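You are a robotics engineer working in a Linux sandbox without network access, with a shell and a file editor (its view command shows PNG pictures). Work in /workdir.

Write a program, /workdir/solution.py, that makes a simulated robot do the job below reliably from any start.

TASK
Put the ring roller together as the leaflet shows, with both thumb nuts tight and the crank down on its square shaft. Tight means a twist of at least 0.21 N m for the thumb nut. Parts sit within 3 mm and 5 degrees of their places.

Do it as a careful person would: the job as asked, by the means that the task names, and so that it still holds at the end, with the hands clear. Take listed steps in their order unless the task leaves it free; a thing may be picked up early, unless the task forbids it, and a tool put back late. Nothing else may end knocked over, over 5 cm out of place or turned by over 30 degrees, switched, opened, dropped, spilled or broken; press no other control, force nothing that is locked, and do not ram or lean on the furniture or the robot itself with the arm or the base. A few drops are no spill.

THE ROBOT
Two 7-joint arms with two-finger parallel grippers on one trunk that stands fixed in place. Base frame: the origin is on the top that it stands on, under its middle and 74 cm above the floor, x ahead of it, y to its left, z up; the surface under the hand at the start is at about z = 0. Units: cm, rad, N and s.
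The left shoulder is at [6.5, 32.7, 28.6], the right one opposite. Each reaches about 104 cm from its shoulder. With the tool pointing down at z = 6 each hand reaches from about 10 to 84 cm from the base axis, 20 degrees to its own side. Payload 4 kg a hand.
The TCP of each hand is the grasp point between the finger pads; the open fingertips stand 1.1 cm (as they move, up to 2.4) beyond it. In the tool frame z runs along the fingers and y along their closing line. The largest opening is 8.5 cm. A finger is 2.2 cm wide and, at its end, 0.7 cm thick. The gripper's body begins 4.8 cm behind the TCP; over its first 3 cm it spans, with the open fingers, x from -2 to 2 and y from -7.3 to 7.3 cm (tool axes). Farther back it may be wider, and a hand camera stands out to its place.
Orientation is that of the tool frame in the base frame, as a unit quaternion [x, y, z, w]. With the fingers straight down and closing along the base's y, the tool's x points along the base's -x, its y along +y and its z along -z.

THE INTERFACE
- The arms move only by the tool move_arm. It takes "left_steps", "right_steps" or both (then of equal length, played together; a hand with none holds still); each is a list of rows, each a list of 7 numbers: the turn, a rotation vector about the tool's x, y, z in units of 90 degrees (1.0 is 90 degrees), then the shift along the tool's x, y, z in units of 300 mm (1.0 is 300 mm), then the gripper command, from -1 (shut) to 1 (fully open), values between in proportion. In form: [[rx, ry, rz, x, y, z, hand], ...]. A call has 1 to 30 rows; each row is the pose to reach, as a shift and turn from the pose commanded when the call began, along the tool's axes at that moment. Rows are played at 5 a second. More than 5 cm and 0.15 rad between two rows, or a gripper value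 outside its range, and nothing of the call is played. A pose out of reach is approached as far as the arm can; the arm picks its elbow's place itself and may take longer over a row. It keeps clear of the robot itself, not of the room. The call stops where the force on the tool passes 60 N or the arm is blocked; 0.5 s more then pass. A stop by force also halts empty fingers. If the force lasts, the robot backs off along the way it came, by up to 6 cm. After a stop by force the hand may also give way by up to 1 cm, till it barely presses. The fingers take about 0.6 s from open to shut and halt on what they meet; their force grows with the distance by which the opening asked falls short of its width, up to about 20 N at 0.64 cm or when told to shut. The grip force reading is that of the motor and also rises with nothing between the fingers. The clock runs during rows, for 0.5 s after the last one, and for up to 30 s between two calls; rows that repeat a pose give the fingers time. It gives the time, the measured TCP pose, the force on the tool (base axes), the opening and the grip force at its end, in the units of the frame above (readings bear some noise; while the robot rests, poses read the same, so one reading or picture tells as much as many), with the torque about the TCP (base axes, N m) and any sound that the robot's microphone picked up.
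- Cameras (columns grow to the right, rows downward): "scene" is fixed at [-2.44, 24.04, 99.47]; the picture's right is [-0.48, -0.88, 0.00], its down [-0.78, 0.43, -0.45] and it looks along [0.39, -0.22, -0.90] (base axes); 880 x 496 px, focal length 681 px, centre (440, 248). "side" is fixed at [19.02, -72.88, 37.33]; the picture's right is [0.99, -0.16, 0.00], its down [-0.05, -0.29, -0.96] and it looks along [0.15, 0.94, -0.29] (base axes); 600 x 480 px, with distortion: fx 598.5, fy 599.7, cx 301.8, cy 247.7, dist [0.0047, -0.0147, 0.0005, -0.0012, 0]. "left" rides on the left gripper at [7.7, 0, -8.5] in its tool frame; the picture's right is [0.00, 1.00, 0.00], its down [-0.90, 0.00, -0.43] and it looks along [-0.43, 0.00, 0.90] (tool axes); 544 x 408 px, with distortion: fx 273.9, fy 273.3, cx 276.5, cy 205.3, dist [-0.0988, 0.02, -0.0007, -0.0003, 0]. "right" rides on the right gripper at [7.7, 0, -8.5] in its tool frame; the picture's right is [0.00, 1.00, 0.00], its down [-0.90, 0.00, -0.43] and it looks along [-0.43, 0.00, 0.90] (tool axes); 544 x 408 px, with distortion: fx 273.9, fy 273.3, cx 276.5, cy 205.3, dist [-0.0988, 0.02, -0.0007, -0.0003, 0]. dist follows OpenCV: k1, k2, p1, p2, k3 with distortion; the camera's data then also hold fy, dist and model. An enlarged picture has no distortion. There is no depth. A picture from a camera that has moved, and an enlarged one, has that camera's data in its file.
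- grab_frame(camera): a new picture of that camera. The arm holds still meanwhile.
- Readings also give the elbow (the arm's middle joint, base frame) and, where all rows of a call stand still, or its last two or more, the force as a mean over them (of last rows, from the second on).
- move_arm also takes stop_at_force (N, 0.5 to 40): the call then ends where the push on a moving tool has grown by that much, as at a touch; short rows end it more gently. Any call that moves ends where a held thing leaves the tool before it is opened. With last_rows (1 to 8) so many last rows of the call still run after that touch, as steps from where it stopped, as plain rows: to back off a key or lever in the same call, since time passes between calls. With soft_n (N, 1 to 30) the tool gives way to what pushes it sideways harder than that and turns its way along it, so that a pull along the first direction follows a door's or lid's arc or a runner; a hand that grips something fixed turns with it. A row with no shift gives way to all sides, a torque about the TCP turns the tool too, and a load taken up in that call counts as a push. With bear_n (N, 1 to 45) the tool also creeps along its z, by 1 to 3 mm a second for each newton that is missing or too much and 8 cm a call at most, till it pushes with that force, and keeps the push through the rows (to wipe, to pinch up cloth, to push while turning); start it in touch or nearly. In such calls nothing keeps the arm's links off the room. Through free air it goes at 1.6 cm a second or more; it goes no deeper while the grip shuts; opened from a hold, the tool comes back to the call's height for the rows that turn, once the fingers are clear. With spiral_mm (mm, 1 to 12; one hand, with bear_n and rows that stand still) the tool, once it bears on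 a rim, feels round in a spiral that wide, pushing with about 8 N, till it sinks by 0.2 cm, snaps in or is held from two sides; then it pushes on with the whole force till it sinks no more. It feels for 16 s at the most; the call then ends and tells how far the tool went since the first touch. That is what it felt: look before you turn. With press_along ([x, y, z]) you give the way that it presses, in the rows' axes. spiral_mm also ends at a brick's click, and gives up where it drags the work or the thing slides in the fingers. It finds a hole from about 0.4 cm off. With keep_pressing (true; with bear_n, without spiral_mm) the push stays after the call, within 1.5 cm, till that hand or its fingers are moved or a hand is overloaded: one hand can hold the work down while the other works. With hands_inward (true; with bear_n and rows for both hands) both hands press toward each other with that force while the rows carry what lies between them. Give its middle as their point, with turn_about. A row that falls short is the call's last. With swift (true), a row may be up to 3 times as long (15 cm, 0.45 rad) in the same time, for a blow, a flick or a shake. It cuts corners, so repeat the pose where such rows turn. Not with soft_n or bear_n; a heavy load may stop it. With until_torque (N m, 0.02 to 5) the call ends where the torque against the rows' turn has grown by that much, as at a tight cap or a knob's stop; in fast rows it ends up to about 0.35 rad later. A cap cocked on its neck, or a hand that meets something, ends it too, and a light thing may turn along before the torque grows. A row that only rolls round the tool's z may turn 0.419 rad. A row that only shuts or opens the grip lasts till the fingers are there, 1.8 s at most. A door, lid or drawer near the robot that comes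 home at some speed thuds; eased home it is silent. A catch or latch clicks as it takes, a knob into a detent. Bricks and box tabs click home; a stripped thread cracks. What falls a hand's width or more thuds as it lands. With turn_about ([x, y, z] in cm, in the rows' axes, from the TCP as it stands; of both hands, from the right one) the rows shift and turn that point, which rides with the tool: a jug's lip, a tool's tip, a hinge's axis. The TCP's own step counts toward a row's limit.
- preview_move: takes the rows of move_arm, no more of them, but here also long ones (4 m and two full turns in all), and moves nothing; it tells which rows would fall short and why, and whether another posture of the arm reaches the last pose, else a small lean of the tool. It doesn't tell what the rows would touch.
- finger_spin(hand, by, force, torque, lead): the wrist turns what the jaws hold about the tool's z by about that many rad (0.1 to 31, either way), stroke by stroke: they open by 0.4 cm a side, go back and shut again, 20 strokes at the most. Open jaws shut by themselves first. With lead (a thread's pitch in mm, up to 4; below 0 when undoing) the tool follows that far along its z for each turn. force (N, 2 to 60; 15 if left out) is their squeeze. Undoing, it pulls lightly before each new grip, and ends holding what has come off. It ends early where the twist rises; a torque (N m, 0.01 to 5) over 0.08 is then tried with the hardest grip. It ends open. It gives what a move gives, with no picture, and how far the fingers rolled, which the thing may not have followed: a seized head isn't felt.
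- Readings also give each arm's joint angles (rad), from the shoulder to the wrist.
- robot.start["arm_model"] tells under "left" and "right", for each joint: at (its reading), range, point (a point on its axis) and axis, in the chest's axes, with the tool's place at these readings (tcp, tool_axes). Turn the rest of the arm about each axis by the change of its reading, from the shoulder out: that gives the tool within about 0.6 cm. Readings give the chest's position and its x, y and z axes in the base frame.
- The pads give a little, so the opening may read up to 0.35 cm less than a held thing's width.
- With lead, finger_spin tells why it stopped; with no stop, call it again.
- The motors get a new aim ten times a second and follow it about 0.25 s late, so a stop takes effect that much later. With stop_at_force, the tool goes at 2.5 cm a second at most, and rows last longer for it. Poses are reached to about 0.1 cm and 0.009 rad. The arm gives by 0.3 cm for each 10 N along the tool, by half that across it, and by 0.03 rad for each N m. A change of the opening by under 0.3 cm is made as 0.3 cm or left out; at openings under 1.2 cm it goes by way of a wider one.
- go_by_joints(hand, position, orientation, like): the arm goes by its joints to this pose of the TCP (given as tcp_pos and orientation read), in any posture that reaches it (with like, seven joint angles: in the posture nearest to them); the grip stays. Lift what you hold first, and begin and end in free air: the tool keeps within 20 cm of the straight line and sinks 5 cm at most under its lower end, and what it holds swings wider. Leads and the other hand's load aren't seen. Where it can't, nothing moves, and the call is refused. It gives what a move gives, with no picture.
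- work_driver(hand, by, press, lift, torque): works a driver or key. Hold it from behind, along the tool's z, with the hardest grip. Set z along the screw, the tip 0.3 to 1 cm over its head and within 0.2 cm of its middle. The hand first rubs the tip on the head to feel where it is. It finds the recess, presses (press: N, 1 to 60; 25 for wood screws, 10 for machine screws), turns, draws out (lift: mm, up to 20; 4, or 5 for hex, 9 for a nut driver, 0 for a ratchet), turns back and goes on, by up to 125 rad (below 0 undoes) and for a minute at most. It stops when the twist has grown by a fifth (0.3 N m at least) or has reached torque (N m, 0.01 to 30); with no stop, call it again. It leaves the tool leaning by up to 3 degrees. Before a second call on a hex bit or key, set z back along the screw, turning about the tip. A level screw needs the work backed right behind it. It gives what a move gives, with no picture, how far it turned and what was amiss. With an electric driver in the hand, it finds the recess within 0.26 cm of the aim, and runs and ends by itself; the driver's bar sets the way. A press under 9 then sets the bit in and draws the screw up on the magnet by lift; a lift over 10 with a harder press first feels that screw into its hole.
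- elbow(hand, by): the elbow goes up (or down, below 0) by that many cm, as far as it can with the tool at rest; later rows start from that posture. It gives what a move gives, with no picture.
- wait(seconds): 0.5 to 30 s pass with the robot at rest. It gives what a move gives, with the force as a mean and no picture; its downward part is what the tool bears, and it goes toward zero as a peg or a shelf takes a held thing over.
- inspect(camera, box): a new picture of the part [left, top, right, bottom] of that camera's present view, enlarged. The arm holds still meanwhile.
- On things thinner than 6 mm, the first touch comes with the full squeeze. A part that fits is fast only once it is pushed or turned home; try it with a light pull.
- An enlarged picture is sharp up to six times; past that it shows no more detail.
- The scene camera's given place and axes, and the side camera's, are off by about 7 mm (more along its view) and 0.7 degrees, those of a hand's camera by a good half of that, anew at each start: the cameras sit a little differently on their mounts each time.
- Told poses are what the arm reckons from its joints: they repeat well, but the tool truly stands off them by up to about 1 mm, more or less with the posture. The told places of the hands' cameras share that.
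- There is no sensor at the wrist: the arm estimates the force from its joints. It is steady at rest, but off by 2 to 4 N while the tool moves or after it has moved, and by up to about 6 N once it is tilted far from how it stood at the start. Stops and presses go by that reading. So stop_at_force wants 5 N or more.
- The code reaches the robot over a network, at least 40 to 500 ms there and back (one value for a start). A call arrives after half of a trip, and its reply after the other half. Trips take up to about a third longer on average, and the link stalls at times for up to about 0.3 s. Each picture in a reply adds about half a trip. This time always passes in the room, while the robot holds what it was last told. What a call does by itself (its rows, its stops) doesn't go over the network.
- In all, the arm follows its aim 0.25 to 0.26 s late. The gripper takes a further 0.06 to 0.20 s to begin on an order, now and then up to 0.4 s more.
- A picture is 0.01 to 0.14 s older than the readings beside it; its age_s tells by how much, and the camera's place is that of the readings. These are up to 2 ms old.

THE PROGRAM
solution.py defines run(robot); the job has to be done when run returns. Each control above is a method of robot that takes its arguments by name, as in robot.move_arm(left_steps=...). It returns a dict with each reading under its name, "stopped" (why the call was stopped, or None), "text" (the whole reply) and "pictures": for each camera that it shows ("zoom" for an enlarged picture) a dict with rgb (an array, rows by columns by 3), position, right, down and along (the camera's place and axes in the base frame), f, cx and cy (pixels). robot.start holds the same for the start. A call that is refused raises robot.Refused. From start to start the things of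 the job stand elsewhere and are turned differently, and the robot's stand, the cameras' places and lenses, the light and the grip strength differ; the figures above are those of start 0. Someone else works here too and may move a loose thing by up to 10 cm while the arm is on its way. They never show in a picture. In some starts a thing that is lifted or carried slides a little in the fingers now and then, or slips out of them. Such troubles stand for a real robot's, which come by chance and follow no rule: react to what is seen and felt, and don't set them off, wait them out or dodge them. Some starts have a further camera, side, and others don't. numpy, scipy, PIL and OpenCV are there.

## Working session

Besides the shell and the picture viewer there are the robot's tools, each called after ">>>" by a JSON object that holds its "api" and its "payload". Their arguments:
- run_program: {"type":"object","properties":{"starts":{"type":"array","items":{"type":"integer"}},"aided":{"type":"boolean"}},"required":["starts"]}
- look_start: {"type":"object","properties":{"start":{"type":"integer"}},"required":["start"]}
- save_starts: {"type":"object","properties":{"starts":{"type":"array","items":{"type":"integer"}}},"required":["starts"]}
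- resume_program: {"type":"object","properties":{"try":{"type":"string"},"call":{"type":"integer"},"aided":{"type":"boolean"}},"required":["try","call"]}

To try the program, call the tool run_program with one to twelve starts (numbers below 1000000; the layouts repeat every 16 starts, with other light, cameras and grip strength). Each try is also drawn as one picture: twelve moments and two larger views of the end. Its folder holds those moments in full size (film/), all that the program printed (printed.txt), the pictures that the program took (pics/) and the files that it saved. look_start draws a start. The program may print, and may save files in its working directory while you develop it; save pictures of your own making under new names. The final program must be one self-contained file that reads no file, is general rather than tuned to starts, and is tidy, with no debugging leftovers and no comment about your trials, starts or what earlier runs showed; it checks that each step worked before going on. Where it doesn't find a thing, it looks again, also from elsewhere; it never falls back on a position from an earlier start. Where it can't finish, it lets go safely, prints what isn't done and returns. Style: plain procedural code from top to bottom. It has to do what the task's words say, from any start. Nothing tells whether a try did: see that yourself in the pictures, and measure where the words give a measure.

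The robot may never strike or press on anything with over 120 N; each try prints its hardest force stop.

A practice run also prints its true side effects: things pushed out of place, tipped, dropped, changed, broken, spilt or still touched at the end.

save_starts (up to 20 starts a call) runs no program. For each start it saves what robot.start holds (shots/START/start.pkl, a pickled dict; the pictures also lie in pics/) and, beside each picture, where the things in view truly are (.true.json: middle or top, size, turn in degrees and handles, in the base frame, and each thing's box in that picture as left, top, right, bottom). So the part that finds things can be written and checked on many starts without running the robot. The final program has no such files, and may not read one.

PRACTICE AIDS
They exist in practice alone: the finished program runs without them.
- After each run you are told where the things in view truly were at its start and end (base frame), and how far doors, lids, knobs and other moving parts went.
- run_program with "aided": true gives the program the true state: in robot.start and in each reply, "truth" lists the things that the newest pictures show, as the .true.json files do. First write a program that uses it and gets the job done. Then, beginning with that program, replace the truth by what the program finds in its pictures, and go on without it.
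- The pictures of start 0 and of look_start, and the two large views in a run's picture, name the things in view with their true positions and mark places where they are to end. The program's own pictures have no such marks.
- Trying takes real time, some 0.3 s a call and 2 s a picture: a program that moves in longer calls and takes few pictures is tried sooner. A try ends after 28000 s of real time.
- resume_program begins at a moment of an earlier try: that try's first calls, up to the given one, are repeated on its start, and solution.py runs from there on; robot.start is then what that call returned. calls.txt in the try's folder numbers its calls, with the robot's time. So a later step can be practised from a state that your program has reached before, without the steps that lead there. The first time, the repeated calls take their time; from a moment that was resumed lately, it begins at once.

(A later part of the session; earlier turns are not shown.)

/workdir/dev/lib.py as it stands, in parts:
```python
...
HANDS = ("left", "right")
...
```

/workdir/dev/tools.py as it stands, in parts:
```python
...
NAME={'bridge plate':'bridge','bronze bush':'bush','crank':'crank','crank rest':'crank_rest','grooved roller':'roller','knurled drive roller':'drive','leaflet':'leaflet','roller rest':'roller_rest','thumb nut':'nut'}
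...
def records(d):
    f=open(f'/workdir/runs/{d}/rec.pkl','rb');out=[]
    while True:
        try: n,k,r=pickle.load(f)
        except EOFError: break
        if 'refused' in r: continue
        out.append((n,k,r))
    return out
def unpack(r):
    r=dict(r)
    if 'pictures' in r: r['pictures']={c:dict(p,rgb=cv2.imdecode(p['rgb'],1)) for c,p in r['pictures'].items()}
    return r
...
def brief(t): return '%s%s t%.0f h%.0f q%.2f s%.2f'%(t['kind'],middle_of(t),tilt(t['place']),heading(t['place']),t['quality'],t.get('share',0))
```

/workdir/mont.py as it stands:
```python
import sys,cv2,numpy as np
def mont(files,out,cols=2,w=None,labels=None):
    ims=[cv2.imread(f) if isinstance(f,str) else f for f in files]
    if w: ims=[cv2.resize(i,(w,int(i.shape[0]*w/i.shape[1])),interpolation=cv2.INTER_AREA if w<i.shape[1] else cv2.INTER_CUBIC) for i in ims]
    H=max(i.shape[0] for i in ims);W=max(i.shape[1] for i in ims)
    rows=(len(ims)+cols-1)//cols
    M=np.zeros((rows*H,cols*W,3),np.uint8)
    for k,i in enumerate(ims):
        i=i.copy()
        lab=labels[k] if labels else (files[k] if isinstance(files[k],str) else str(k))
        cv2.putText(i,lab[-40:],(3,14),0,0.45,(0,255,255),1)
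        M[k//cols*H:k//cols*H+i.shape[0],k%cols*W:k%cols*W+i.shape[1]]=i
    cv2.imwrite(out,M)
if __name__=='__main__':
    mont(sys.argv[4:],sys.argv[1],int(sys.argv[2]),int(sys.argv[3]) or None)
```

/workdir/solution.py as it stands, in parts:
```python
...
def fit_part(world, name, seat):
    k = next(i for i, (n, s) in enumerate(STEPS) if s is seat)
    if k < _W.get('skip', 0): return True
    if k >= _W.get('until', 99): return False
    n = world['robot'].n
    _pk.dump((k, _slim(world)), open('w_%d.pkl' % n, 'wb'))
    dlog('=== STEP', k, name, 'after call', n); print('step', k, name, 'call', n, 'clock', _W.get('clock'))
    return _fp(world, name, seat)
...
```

```bash
cd /workdir/dev && cat > t_tr.py <<'EOF'
from tools import *
d=sys.argv[1];R=records(d);names=sys.argv[2].split(',');lo,hi=int(sys.argv[3]),int(sys.argv[4]);last={}
for i,(n,k,r) in enumerate(R):
    if lo<=i<=hi:
        for t in r.get('truth') or []:
            if NAME.get(t['name']) in names:
                s={a:b for a,b in t.items() if a not in('name','size','box','handles')}
                if s!=last.get(t['name']): print(i,t['name'],s)
                last[t['name']]=s
EOF
python t_tr.py 011_start8 crank,drive 256 283; echo; python t_tr.py 011_start2 crank,drive 233 268;  python t_tr.py 011_start2 crank,drive 315 330; python - <<'EOF'
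from tools import *
for d in ('011_start2','011_start8','010_start8'):
    try: R=records(d)
    except Exception as e: print(e); continue
    m=R[0][2]['arm_model']
    for h in HANDS: print(d,h,np.array(m[h]['axis'])[6],np.array(m[h]['tool_axes'])[2],m[h]['range'][6], m[h]['at'][6])
EOF
./lg 011_start8 'STEP 7' 'STEP 8' 170 | sed -n 17,32p
```

```text
256 knurled drive roller {'centre': [34.6, 6.0, 5.0], 'yaw': -5.0, 'tilt': 0, 'foot_top_z': [0.5, 9.4]}
256 crank {'centre': [38.7, -6.3, 2.9], 'yaw': -133.0, 'tilt': 14, 'foot_top_z': [-2.4, 8.2]}
264 crank {'centre': [38.6, -6.2, 2.9], 'yaw': -133.0, 'tilt': 14, 'foot_top_z': [-2.4, 8.3]}
265 crank {'centre': [34.2, 1.4, 15.3], 'yaw': -95.0, 'tilt': 1, 'foot_top_z': [11.3, 19.3]}
268 crank {'centre': [34.2, 1.1, 13.8], 'yaw': -94.0, 'tilt': 1, 'foot_top_z': [9.8, 17.7]}
269 crank {'centre': [34.2, 1.1, 10.5], 'yaw': -95.0, 'tilt': 1, 'foot_top_z': [6.6, 14.5]}
270 crank {'centre': [34.2, 1.2, 10.5], 'yaw': -95.0, 'tilt': 1, 'foot_top_z': [6.6, 14.5]}
272 knurled drive roller {'centre': [34.6, 5.9, 5.0], 'yaw': -5.0, 'tilt': 2, 'foot_top_z': [0.5, 9.5]}
272 crank {'centre': [34.1, 0.8, 10.2], 'yaw': -95.0, 'tilt': 4, 'foot_top_z': [5.9, 14.6]}
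281 knurled drive roller {'centre': [34.6, 5.9, 5.0], 'yaw': -5.0, 'tilt': 2, 'foot_top_z': [0.4, 9.5]}
282 knurled drive roller {'centre': [34.6, 6.0, 5.0], 'yaw': -5.0, 'tilt': 0, 'foot_top_z': [0.5, 9.4]}
282 crank {'centre': [32.4, 1.7, 15.3], 'yaw': -116.0, 'tilt': 1, 'foot_top_z': [11.4, 19.3]}
283 crank {'centre': [32.4, 1.7, 15.4], 'yaw': -116.0, 'tilt': 1, 'foot_top_z': [11.4, 19.3]}

233 knurled drive roller {'centre': [34.6, -4.0, 5.0], 'yaw': 0.0, 'tilt': 0, 'foot_top_z': [0.5, 9.4]}
233 crank {'centre': [39.4, -39.4, 2.9], 'yaw': 171.0, 'tilt': 14, 'foot_top_z': [-2.4, 8.2]}
241 crank {'centre': [39.4, -39.4, 2.9], 'yaw': 171.0, 'tilt': 14, 'foot_top_z': [-2.4, 8.3]}
242 crank {'centre': [34.7, -8.9, 15.4], 'yaw': -90.0, 'tilt': 0, 'foot_top_z': [11.5, 19.4]}
243 crank {'centre': [34.8, -8.9, 15.4], 'yaw': -90.0, 'tilt': 0, 'foot_top_z': [11.5, 19.4]}
244 crank {'centre': [34.8, -8.9, 15.5], 'yaw': -90.0, 'tilt': 0, 'foot_top_z': [11.6, 19.4]}
245 crank {'centre': [34.6, -9.0, 13.6], 'yaw': -90.0, 'tilt': 0, 'foot_top_z': [9.7, 17.5]}
246 crank {'centre': [34.6, -8.9, 10.5], 'yaw': -90.0, 'tilt': 1, 'foot_top_z': [6.5, 14.5]}
249 knurled drive roller {'centre': [34.6, -4.0, 5.0], 'yaw': -3.0, 'tilt': 1, 'foot_top_z': [0.5, 9.5]}
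249 crank {'centre': [34.3, -9.1, 10.3], 'yaw': -93.0, 'tilt': 3, 'foot_top_z': [6.0, 14.6]}
252 knurled drive roller {'centre': [34.6, -4.0, 5.0], 'yaw': -3.0, 'tilt': 0, 'foot_top_z': [0.5, 9.4]}
252 crank {'centre': [34.2, -9.0, 14.1], 'yaw': -93.0, 'tilt': 3, 'foot_top_z': [9.8, 18.4]}
253 crank {'centre': [34.6, -8.9, 15.3], 'yaw': -90.0, 'tilt': 0, 'foot_top_z': [11.4, 19.3]}
254 crank {'centre': [34.6, -8.9, 15.4], 'yaw': -90.0, 'tilt': 0, 'foot_top_z': [11.4, 19.3]}
255 crank {'centre': [34.7, -8.9, 15.4], 'yaw': -90.0, 'tilt': 0, 'foot_top_z': [11.4, 19.3]}
256 crank {'centre': [34.7, -8.9, 13.7], 'yaw': -90.0, 'tilt': 0, 'foot_top_z': [9.7, 17.6]}
257 crank {'centre': [34.6, -8.9, 10.5], 'yaw': -90.0, 'tilt': 1, 'foot_top_z': [6.6, 14.5]}
259 crank {'centre': [34.6, -8.9, 10.5], 'yaw': -90.0, 'tilt': 1, 'foot_top_z': [6.5, 14.5]}
260 knurled drive roller {'centre': [34.6, -4.0, 5.0], 'yaw': -2.0, 'tilt': 1, 'foot_top_z': [0.5, 9.5]}
260 crank {'centre': [34.4, -9.1, 10.3], 'yaw': -92.0, 'tilt': 4, 'foot_top_z': [6.0, 14.6]}
315 knurled drive roller {'centre': [34.6, -4.0, 5.0], 'yaw': -2.0, 'tilt': 0, 'foot_top_z': [0.5, 9.4]}
315 crank {'centre': [14.0, -13.7, 2.9], 'yaw': -103.0, 'tilt': 14, 'foot_top_z': [-2.4, 8.2]}
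316 crank {'centre': [14.1, -13.8, 2.9], 'yaw': -103.0, 'tilt': 14, 'foot_top_z': [-2.4, 8.3]}
317 crank {'centre': [34.6, -9.1, 15.3], 'yaw': -93.0, 'tilt': 1, 'foot_top_z': [11.3, 19.3]}
319 crank {'centre': [34.6, -9.1, 15.3], 'yaw': -93.0, 'tilt': 1, 'foot_top_z': [11.4, 19.3]}
320 crank {'centre': [34.3, -8.8, 13.6], 'yaw': -93.0, 'tilt': 1, 'foot_top_z': [9.7, 17.6]}
321 knurled drive roller {'centre': [34.6, -3.9, 5.0], 'yaw': -2.0, 'tilt': 0, 'foot_top_z': [0.5, 9.4]}
321 crank {'centre': [34.4, -8.8, 10.5], 'yaw': -92.0, 'tilt': 1, 'foot_top_z': [6.5, 14.5]}
324 knurled drive roller {'centre': [34.6, -4.0, 5.0], 'yaw': -2.0, 'tilt': 1, 'foot_top_z': [0.5, 9.5]}
324 crank {'centre': [34.4, -9.1, 10.3], 'yaw': -92.0, 'tilt': 4, 'foot_top_z': [6.0, 14.6]}
011_start2 left [ 0. -0. -1.] [ 0. -0. -1.] [-3.05433, 3.05433] 2.50053
011_start2 right [-0.  0.  1.] [ 0. -0. -1.] [-3.05433, 3.05433] 2.46179
011_start8 left [ 0.  0. -1.] [ 0.  0. -1.] [-3.05433, 3.05433] -2.70683
011_start8 right [ 0. -0.  1.] [-0.  0. -1.] [-3.05433, 3.05433] 2.39075
[Errno 2] No such file or directory: '/workdir/runs/010_start8/rec.pkl'
[ 373.6]   <measure_held> True change in tool frame [-0.09 -0.11 -0.    0.03 -0.04 -0.02] [0.57 0.39 0.57 0.37 0.57 0.39 0.57 0.36 0.4  0.42 0.35]
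[ 373.6]   <offset> (array([0.03, 0.88, 0.1 ]), array([-0.02,  0.02]), 'h 0.0')
[ 373.6]   <lower_onto_seat> True
[ 375.2] #213 mv right 1  p [28.17, 1.34, 9.93] w 3.93 F [0.3, -0.8, 0.3] Mz -0.05 q [ 0.4  0.7 -0.9  1.9  0.7  0.9 -0.4]  
[ 375.9] #214 mv right 1  p [28.1, 1.66, 9.95] w 3.93 F [0.7, -1.5, 0.6] Mz -0.09 q [ 0.4  0.7 -0.9  1.9  0.7  0.9 -0.4]  
[ 378.6] #215 mv right 6  p [28.11, 1.7, 9.98] w 3.93 F [-0.6, 0.0, -0.8] Mz 0.04 q [ 0.2  1.3 -1.6  1.9  1.3  1.5  1.6]  
[ 379.7] #216 mv right 1  p [28.19, 1.49, 9.99] w 3.0 F [2.1, -3.1, -0.5] Mz -0.05 q [ 0.2  1.3 -1.6  1.9  1.3  1.5  1.6]  
[ 383.0] #217 mv right 10  p [28.22, 1.52, 9.84] w 3.0 F [2.6, -4.6, 0.5] Mz 0.02 q [ 1.7  0.8  1.1  2.  -0.8  1.  -0.5]  
[ 385.0] #218 mv right 1  p [28.21, 1.53, 9.84] w 3.93 F [-0.5, -0.2, 0.6] Mz 0.0 q [ 1.7  0.8  1.1  2.  -0.8  1.  -0.5]  
[ 387.4] #219 mv right 7  p [28.13, 1.63, 9.91] w 3.93 F [-1.5, -1.8, 1.9] Mz -0.01 q [ 0.4  0.7 -0.9  1.9  0.7  0.9  0.5]  
[ 388.4] #220 mv right 1  p [28.1, 1.6, 9.88] w 3.0 F [-0.9, -1.3, 3.0] Mz 0.02 q [ 0.4  0.7 -0.9  1.9  0.7  0.9  0.5]  
[ 391.8] #221 mv right 10  p [28.19, 1.4, 9.79] w 3.0 F [-0.7, -7.9, 1.9] Mz 0.08 q [ 1.8  0.9  1.3  2.  -0.9  1.1 -1.9]  
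[ 393.6] #222 mv right 1  p [28.2, 1.42, 9.79] w 3.93 F [-0.2, -0.2, 1.5] Mz 0.07 q [ 1.8  0.9  1.3  2.  -0.9  1.1 -1.9]  
[ 397.0] #223 mv right 10  p [28.12, 1.61, 9.79] w 3.93 F [-0.5, -1.5, -0.8] Mz 0.02 q [ 0.3  0.8 -1.1  1.9  0.9  1.   0.2]  
[ 398.2] #224 mv right 1  p [28.12, 1.59, 9.76] w 2.96 F [-0.6, -1.1, -0.2] Mz 0.05 q [ 0.3  0.8 -1.1  1.9  0.9  1.   0.2]  
[ 401.6] #225 mv right 10  p [28.15, 1.39, 9.67] w 2.96 F [-1.0, -7.4, 0.5] Mz -0.01 q [ 1.8  0.9  1.3  2.  -1.   1.1 -2. ]  
```

```bash
cd /workdir/dev && cat > replay.py <<'EOF'
"""replay.py RUN wcall call..: reruns fit_part offline with the run's own code and draws the sightings at these calls"""
from tools import *
import importlib.util
d=sys.argv[1];n0=int(sys.argv[2]);want=list(map(int,sys.argv[3:]));R=records(d)
src=open(f'/workdir/runs/{d}/solution.py').read().split('# ======================= DEV HOOK')[0]
G={};exec(compile(src,'sol','exec'),G)
def fat2(x):
    if isinstance(x,dict):
        x={k:fat2(v) for k,v in x.items()}
        if 'kind' in x: x['shape']=G['SHAPES'][x['kind']]
    if isinstance(x,list): return [fat2(v) for v in x]
    return x
k,w=pickle.load(open(f'/workdir/runs/{d}/w_{n0}.pkl','rb'));w=fat2(w)
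class Done(Exception): pass
class Rob:
    n=n0
    def __getattr__(s,name):
        def call(**kw):
            flush()
            s.n+=1
            if s.n>max(want) or s.n>=len(R): raise Done
            assert R[s.n][0]==name,(s.n,name,R[s.n][0])
            return unpack(R[s.n][2])
        return call
w['robot']=Rob();ims=[];labs=[];cur=[]
si=G['sighting']
def sighting2(view,name,place,others):
    r=si(view,name,place,others)
    if w['robot'].n in want: cur.append((view,r,others))
    return r
G['sighting']=sighting2
def flush():
    if not cur: return
    n=w['robot'].n;first=cur[0][1]['kind'];v,r,o=max([c for c in cur if c[1]['kind']==first],key=lambda c:c[1]['quality'])
    im=(255*(unpack(R[n][2])['pictures']['zoom']['rgb'][:,:,::-1]/255)**.7).astype(np.uint8);z=900/im.shape[1];im=cv2.resize(im,None,fx=z,fy=z,interpolation=cv2.INTER_CUBIC)
    m=G['visible_marks'](v,r['shape'],r['place'],o)
    for q in m['pixels']*z-.5: cv2.circle(im,(int(q[0]*8),int(q[1]*8)),6,(255,255,0),-1,cv2.LINE_AA,3)
    ims.append(im);labs.append('%d %s'%(n,brief(r)));print(labs[-1]);cur.clear()
try: G['fit_part'](w,*G['STEPS'][k])
except Done: pass
flush();mont(ims,'/workdir/v/a.png',2,None,labs)
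EOF
python replay.py 011_start2 233 243 244 318 319; for r in 2 8; do ./lg 011_start$r 'STEP 0' 'STEP 8' | grep -e offset -e plate_shift -e STEP | cut -c10-110 | paste -sd' ' | sed 's/=== STEP/\n/g; s/array//g; s/  */ /g; s/<offset>/O/g; s/<plate_shift>/P/g'; done
```

```text
243 crank[34.82 -8.96 15.42] t0 h-90 q0.72 s0.69
244 plate[31.34 -4.13  3.54] t0 h-0 q0.73 s0.17
318 crank[34.77 -9.2  15.42] t0 h-92 q0.64 s0.84
319 plate[31.34 -4.03  3.74] t0 h0 q0.79 s0.37

 0 bush after call 28 P [-0.06 0. -0.05 -0.02 -0.04 -0.01] O (([0.08, 0.02, 0.3 ]), ([-0.08, 0. ]), 'h 0.0') P [-0.12 0. -0.04 -0.03 -0.01 -0.02] O (([0.05, 0.13, 0.1 ]), ([-0.05, -0. ]), 'h -2.4') 
 1 bush after call 44 P [ 0.01 0.01 -0.02 -0.04 0.08 -0. ] O (([ 0.04, -0.01, 0.15]), ([-0.02, -0.03]), 'h 0.2') P [ 0.01 0.07 0.04 -0.07 0.06 -0.03] O (([0.09, 0.07, 0.11]), ([ 0.04, -0.07]), 'h -0.5') 
 2 roller after call 59 P [-0.09 -0.03 -0.05 -0.01 0.03 -0.01] O (([0.03, 0.03, 0.04]), ([0. , 0.03]), 'h -0.1') P [-0.12 -0.06 -0.05 -0.01 0.04 0.01] O (([0.02, 0.02, 0.09]), ([-0.01, 0.02]), 'h -0.4') 
 3 roller after call 74 P [-0.05 0.01 0.07 -0.02 -0.06 0.01] O (([0.11, 0.03, 0.06]), ([ 0.11, -0.03]), 'h 0.1') P [-0.09 -0. 0.05 -0. -0.06 0.03] O (([0.06, 0.06, 0.05]), ([ 0.05, -0.02]), 'h -0.5') 
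 4 drive after call 90 P [-0.06 0.09 0.07 -0.02 -0.06 0.03] O (([ 0.04, -0.02, 0.14]), ([0.03, 0.02]), 'h 0.2') P [-0.07 0.09 0.06 -0.02 -0.06 0.05] O (([ 0.02, -0.05, 0.24]), ([0.01, 0.02]), 'h 0.0') 
 5 bridge after call 105 P [ 0.05 0.04 -0.07 -0.02 -0.05 0.02] O (([0.03, 0.06, 0.23]), ([ 0.03, -0.01]), 'h 0.0') P [ 0.03 0.06 -0.02 -0.02 -0.04 0.01] O (([0.03, 0.04, 1.1 ]), ([0.03, 0.01]), 'h -0.0') 
 6 nut after call 120 P [ 0.03 -0.03 0.03 0.02 -0.04 0.04] O (([0.02, 0.87, 0.2 ]), ([0.01, 0.02]), 'h 0.1') P [ 0.07 -0. 0.05 0.01 -0.05 0.05] O (([0.03, 0.06, 0.17]), ([-0. , -0.03]), 'h -1.7') 
 7 nut after call 176 P [ 0.05 0. 0.02 0.07 -0.05 -0.06] O (([0.1 , 0.97, 0.23]), ([-0.09, -0.05]), 'h -0.4') P [ 0.02 -0.05 -0.17 0.05 -0.03 0.03] O (([0.1 , 0.04, 0.14]), ([-0.06, -0.08]), 'h 0.1') 
 8 crank after call 233

 0 bush after call 31 P [-0.09 -0.07 -0.04 -0.07 -0.02 0.12] O (([ 0.01, -0.03, 0.19]), ([0.01, 0.01]), 'h 0.3') P [-0.09 -0.07 -0.01 -0.04 -0.02 0.1 ] O (([0.01, 0.09, 0.17]), ([0., 0.]), 'h -1.9') 
 1 bush after call 47 P [-0.08 -0.1 -0.06 -0.06 -0.05 0.03] O (([0.01, 0.09, 0.11]), ([ 0.01, -0.01]), 'h 0.1') P [-0.1 -0.02 -0.02 -0.21 -0.07 0.01] O (([0.16, 0.17, 0.09]), ([0.15, 0.03]), 'h -0.9') 
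 2 roller after call 62 P [-0.04 -0.04 -0.04 -0.06 -0.19 0.05] O (([0.03, 0.05, 0.03]), ([-0.02, 0.03]), 'h 0.2') P [-0.07 -0.04 0. -0.01 -0.08 0.04] O (([0.08, 0.04, 0.1 ]), ([-0.04, -0.07]), 'h -0.6') 
 3 roller after call 77 P [-0.04 -0.06 -0.03 0.04 0.04 0.01] O (([0.07, 0.03, 0.13]), ([-0.07, 0.02]), 'h -0.1') P [-0.04 -0.07 -0.01 0.04 0.03 0.03] O (([0.06, 0.04, 0.04]), ([-0.05, 0.03]), 'h -2.5') 
 4 drive after call 94 P [-0.05 0.07 -0.01 -0.07 -0.02 0.05] O (([ 0.06, -0.02, 0.13]), ([ 0.01, -0.06]), 'h -0.3') P [-0.07 0.04 -0.08 -0.03 -0.02 0.1 ] O (([ 0.05, -0.01, 0.22]), ([-0.03, -0.04]), 'h -4.8') 
 5 bridge after call 120 P [-0.02 0.02 -0.05 -0.07 -0.06 0.07] O (([0.03, 0.06, 0.26]), ([-0.01, 0.03]), 'h -0.2') P [-0.01 0.05 -0.03 -0.1 -0.02 0.04] O (([0.01, 0.04, 1.4 ]), ([ 0. , -0.01]), 'h -0.2') 
 6 nut after call 135 P [-0.11 -0.05 -0.01 -0.05 -0.01 0.11] O (([0.03, 0.89, 0.05]), ([-0.02, 0.03]), 'h -0.0') P [-0.1 -0.06 0.02 -0.07 -0.11 0.17] O (([0.11, 0.01, 0.37]), ([-0.04, 0.11]), 'h 1.5') 
 7 nut after call 201 P [-0.09 -0.01 0.02 -0.1 -0.05 0.04] O (([0.03, 0.88, 0.1 ]), ([-0.02, 0.02]), 'h 0.0') P [-0.09 -0.02 0.04 0. -0.03 0. ] O (([0.03, 0.15, 0.32]), ([0.01, 0.03]), 'h 1.6') 
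 8 crank after call 256
```

View /workdir/v/a.png

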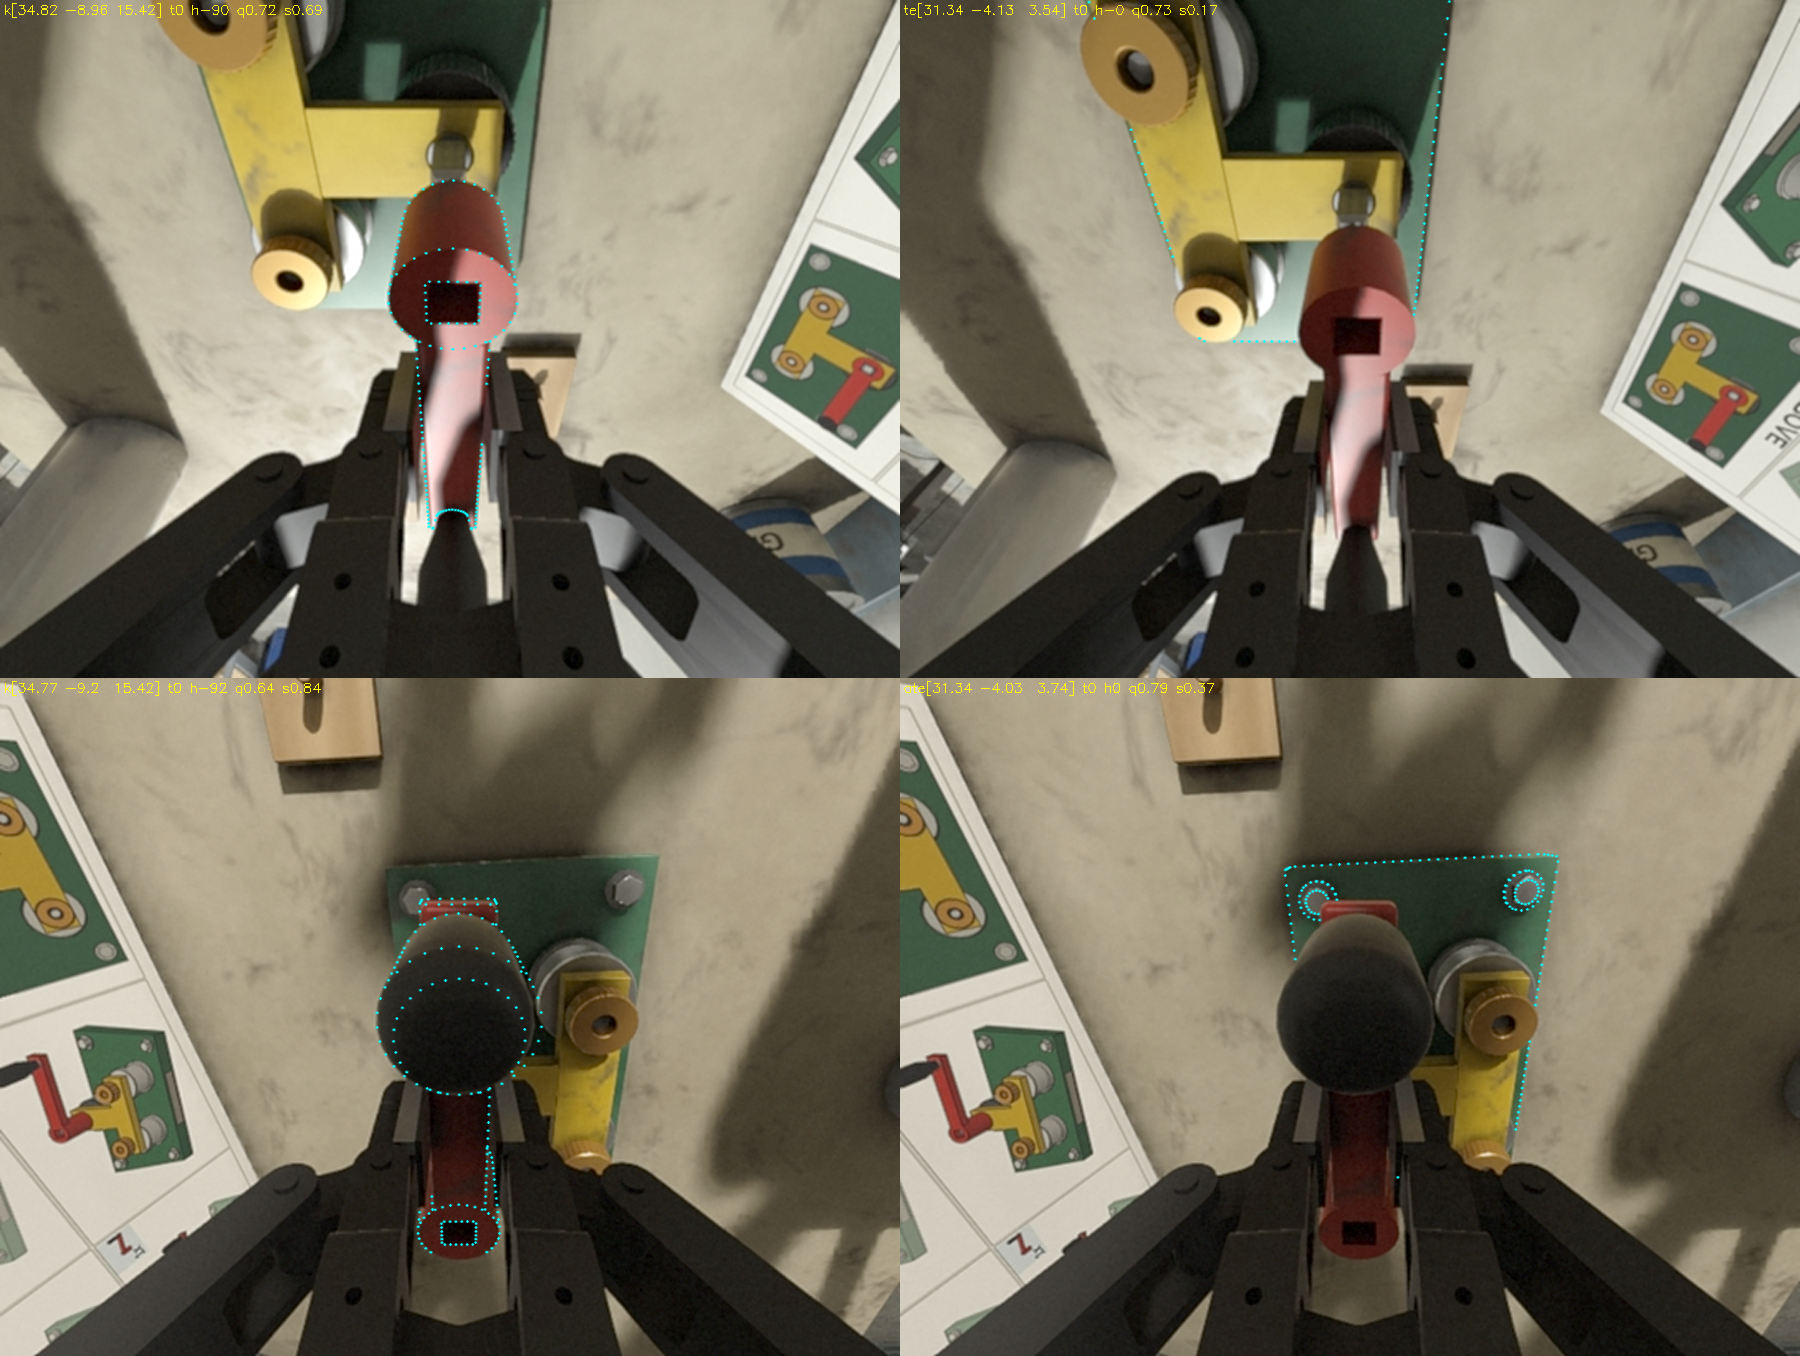

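```bash
cd /workdir/dev && python - <<'EOF'
from tools import *
for d,lo,hi in (('011_start8',135,256),('011_start2',120,233)):
    R=records(d);out=[];last=None
    for i in range(lo,hi):
        s=[(t['centre'][1],t['centre'][2],t['yaw']) for t in R[i][2].get('truth') or [] if t['name']=='thumb nut' and t['centre'][2]>6]
        if s!=last: out.append(f"{i}{R[i][0][0]}:{s}")
        last=s
    print(d,' '.join(out))
R=records('011_start8');print(R[197][2]['text'][-900:])
EOF
cat ../runs/010_start*/printed.txt | cut -c1-260 | tail -32
```

```text
011_start8 135i:[] 151m:[(10.6, 10.0, -168.0)] 154m:[(10.5, 8.7, -168.0)] 155m:[(10.5, 8.1, -168.0)] 162m:[(10.5, 8.0, -38.0)] 163m:[(10.5, 8.0, -39.0)] 166m:[(10.5, 7.9, 92.0)] 170m:[(10.5, 7.8, -139.0)] 174m:[(10.5, 7.7, -8.0)] 178m:[(10.5, 7.6, 126.0)] 179m:[(10.5, 7.6, 125.0)] 182m:[(10.5, 7.5, -105.0)] 186m:[(10.5, 7.4, 26.0)] 190m:[(10.5, 7.3, 156.0)] 193m:[(10.5, 7.3, 155.0)] 194m:[(10.5, 7.2, -74.0)] 195m:[(10.5, 7.2, -75.0)] 197f:[(10.5, 7.2, -83.0)] 206m:[(1.7, 10.2, 24.0), (10.5, 7.2, -83.0)] 209m:[(1.5, 8.6, 24.0), (10.5, 7.2, -83.0)] 210m:[(1.5, 8.1, 24.0), (10.5, 7.2, -83.0)] 217m:[(1.5, 8.0, 153.0), (10.5, 7.2, -83.0)] 221m:[(1.5, 7.9, -77.0), (10.5, 7.2, -83.0)] 222m:[(1.5, 7.9, -78.0), (10.5, 7.2, -83.0)] 225m:[(1.5, 7.8, 54.0), (10.5, 7.2, -83.0)] 226m:[(1.5, 7.8, 53.0), (10.5, 7.2, -83.0)] 229m:[(1.5, 7.7, -177.0), (10.5, 7.2, -83.0)] 233m:[(1.5, 7.6, -46.0), (10.5, 7.2, -83.0)] 237m:[(1.5, 7.5, 84.0), (10.5, 7.2, -83.0)] 241m:[(1.5, 7.4, -146.0), (10.5, 7.2, -83.0)] 242m:[(1.5, 7.4, -147.0), (10.5, 7.2, -83.0)] 245m:[(1.5, 7.3, -14.0), (10.5, 7.2, -83.0)] 246m:[(1.5, 7.3, -15.0), (10.5, 7.2, -83.0)] 249m:[(1.5, 7.2, 116.0), (10.5, 7.2, -83.0)] 250m:[(1.5, 7.2, 115.0), (10.5, 7.2, -83.0)] 252f:[(1.5, 7.2, 106.0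), (10.5, 7.2, -83.0)]
011_start2 120i:[] 125m:[(0.4, 10.3, 54.0)] 128m:[(0.6, 8.6, 54.0)] 129m:[(0.5, 8.1, 54.0)] 136m:[(0.5, 8.0, -176.0)] 137m:[(0.5, 8.0, -177.0)] 140m:[(0.5, 7.9, -49.0)] 141m:[(0.5, 7.9, -50.0)] 143m:[(0.5, 7.9, -49.0)] 144m:[(0.5, 7.8, 82.0)] 148m:[(0.5, 7.8, -45.0)] 171f:[(0.5, 7.5, -13.0)] 172f:[(0.5, 7.2, 137.0)] 181m:[(0.5, 7.2, 137.0), (-8.7, 10.1, 122.0)] 183i:[(0.5, 7.2, 137.0), (-8.7, 10.2, 122.0)] 184m:[(0.5, 7.2, 137.0), (-8.4, 8.5, 122.0)] 185m:[(0.5, 7.2, 137.0), (-8.5, 8.1, 119.0)] 192m:[(0.5, 7.2, 137.0), (-8.5, 8.0, -104.0)] 196m:[(0.5, 7.2, 137.0), (-8.5, 8.0, -105.0)] 227f:[(0.5, 7.2, 137.0), (-8.5, 7.7, -77.0)] 228f:[(0.5, 7.2, 137.0), (-8.5, 7.4, -46.0)] 229f:[(0.5, 7.2, 137.0), (-8.5, 7.2, -158.0)]
clock: 358.4
left_tcp_pos: [20.08, 63.98, 32.62]
left_orientation: [0.843, 0.537, 0.001, 0.001]
left_force: [-0.6, -0.9, 0.4]
left_mean force: [-0.66, -0.88, 0.33]
left_moment: [0.12, -0.22, -0.04]
left_gripper_width: 5.84
left_grasp_force: 0.1
left_joint angles: [-0.92, 0.075, 0.251, 1.721, -0.021, 1.347, 0.042]
left_elbow: [7.61, 36.0, 70.52]
right_tcp_pos: [28.26, 10.52, 9.07]
right_orientation: [0.982, 0.19, 0.001, 0.001]
right_force: [0.2, -0.1, 1.2]
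right_mean force: [0.36, -0.14, 1.12]
right_moment: [0.18, -0.1, 0.09]
right_gripper_width: 4.6
right_grasp_force: 0.1
right_joint angles: [0.707, 0.775, -0.646, 1.646, 0.564, 0.916, -1.187]
right_elbow: [28.59, -14.6, 58.89]
chest position: [-0.0, -0.0, 28.59]
chest axes: [[1.0, 0.0, 0.0], [0.0, 1.0, 0.0], [0.0, 0.0, 1.0]]
fingers rolled: 0.384
strokes: 2
stopped: 
back t 374.9 real 118 [28.18, 10.49, 9.65] w 3.93 F [0.8, -1.5, 0.6] M [0.21, 0.01, -0.11] q7 -0.159 None {}
    [([28.2, 10.5, 7.7], 0, 50.0)]
shut t 376.0 real 121 [28.18, 10.51, 9.65] w 3.0 F [1.8, -1.0, 1.2] M [0.21, 0.0, -0.11] q7 -0.159 None {}
turn t 379.4 real 136 [28.22, 10.51, 9.54] w 2.96 F [4.9, -2.6, 0.7] M [0.03, -0.08, -0.04] q7 -2.492 None {}
open t 380.7 real 142 [28.19, 10.53, 9.55] w 3.87 F [1.3, -0.5, -0.2] M [0.21, 0.02, -0.02] q7 -2.491 None {}
back t 384.8 real 152 [28.03, 10.48, 9.51] w 3.87 F [1.4, -0.2, 0.1] M [0.01, 0.08, 0.02] q7 -0.154 None {}
    [([28.2, 10.5, 7.6], 0, 178.0)]
shut t 386.1 real 158 [28.18, 10.51, 9.53] w 2.96 F [4.6, 0.3, 0.1] M [0.07, 0.02, 0.02] q7 -0.155 None {}
turn t 389.5 real 178 [28.17, 10.47, 9.46] w 2.96 F [2.1, -3.3, 0.9] M [0.35, -0.38, -0.09] q7 -2.491 None {}
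open t 391.0 real 185 [28.16, 10.48, 9.47] w 3.87 F [-0.9, -1.1, 1.1] M [0.26, -0.28, -0.1] q7 -2.496 None {}
back t 394.3 real 196 [28.16, 10.52, 9.51] w 3.87 F [-0.2, -1.6, -0.5] M [0.35, -0.18, -0.11] q7 -0.15 None {}
    [([28.2, 10.5, 7.5], 0, -57.0)]
shut t 395.6 real 203 [28.18, 10.5, 9.47] w 3.0 F [2.1, -0.7, -1.1] M [0.31, -0.19, -0.16] q7 -0.157 None {}
turn t 398.9 real 222 [28.17, 10.47, 9.37] w 3.0 F [2.4, -2.9, -1.3] M [0.13, -0.1, -0.09] q7 -2.489 None {}
open t 399.9 real 225 [28.05, 10.54, 9.4] w 3.93 F [-0.3, -1.5, -1.0] M [0.3, -0.12, -0.11] q7 -2.496 None {}
back t 403.3 real 237 [28.15, 10.54, 9.41] w 3.93 F [0.9, -1.7, -0.1] M [0.24, 0.04, -0.12] q7 -0.155 None {}
    [([28.2, 10.5, 7.4], 0, 67.0)]
spin 0.30 t 446.5 real 476 [28.14, 10.46, 9.3] w 4.6 F [1.6, 1.1, -0.2] M [0.04, 0.19, -0.08] q7 -0.379 the twist at the wrist rose to the torque asked for {'fingers rolled': 8.011, 'strokes': 5}
    ['fingers rolled: 8.011', 'strokes: 5', 'stopped: the twist at the wrist rose to the torque asked for']
    [([28.2, 10.5, 7.2], 0, -21.0)]
spin 0.30 t 468.2 real 628 [28.28, 10.47, 9.25] w 4.49 F [-1.9, -1.7, 0.0] M [0.27, -0.36, 0.01] q7 -1.236 the twist at the wrist rose to the torque asked for {'fingers rolled': 0.995, 'strokes': 4}
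    ['fingers rolled: 0.995', 'strokes: 4', 'stopped: the twist at the wrist rose to the torque asked for']
    [([28.2, 10.5, 7.2], 0, -22.0)]
spin 0.22 t 479.9 real 703 [28.28, 10.48, 9.23] w 4.49 F [0.4, -1.3, 1.3] M [0.18, -0.04, -0.11] q7 -1.229 the twist at the wrist rose to the torque asked for {'fingers rolled': 0.0, 'strokes': 2}
    ['fingers rolled: 0.0', 'strokes: 2', 'stopped: the twist at the wrist rose to the torque asked for']
    [([28.2, 10.5, 7.2], 0, -22.0)]
spin 0.40 t 517.3 real 927 [28.28, 10.5, 9.23] w 4.52 F [1.5, -1.7, 1.3] M [0.4, 0.13, -0.05] q7 -0.848 the twist at the wrist rose to the torque asked for {'fingers rolled': 2.496, 'strokes': 5}
    ['fingers rolled: 2.496', 'strokes: 5', 'stopped: the twist at the wrist rose to the torque asked for']
    [([28.2, 10.5, 7.2], 0, -23.0)]
spin 0.60 t 584.9 real 1368 [28.23, 10.48, 9.25] w 4.56 F [1.0, -1.6, 1.9] M [0.43, -0.02, 0.0] q7 -3.058 None {'fingers rolled': 15.359, 'strokes': 6}
    ['chest axes: [[1.0, 0.0, 0.0], [0.0, 1.0, 0.0], [0.0, 0.0, 1.0]]', 'fingers rolled: 15.359', 'strokes: 6']
    [([28.2, 10.5, 7.2], 0, -26.0)]
```

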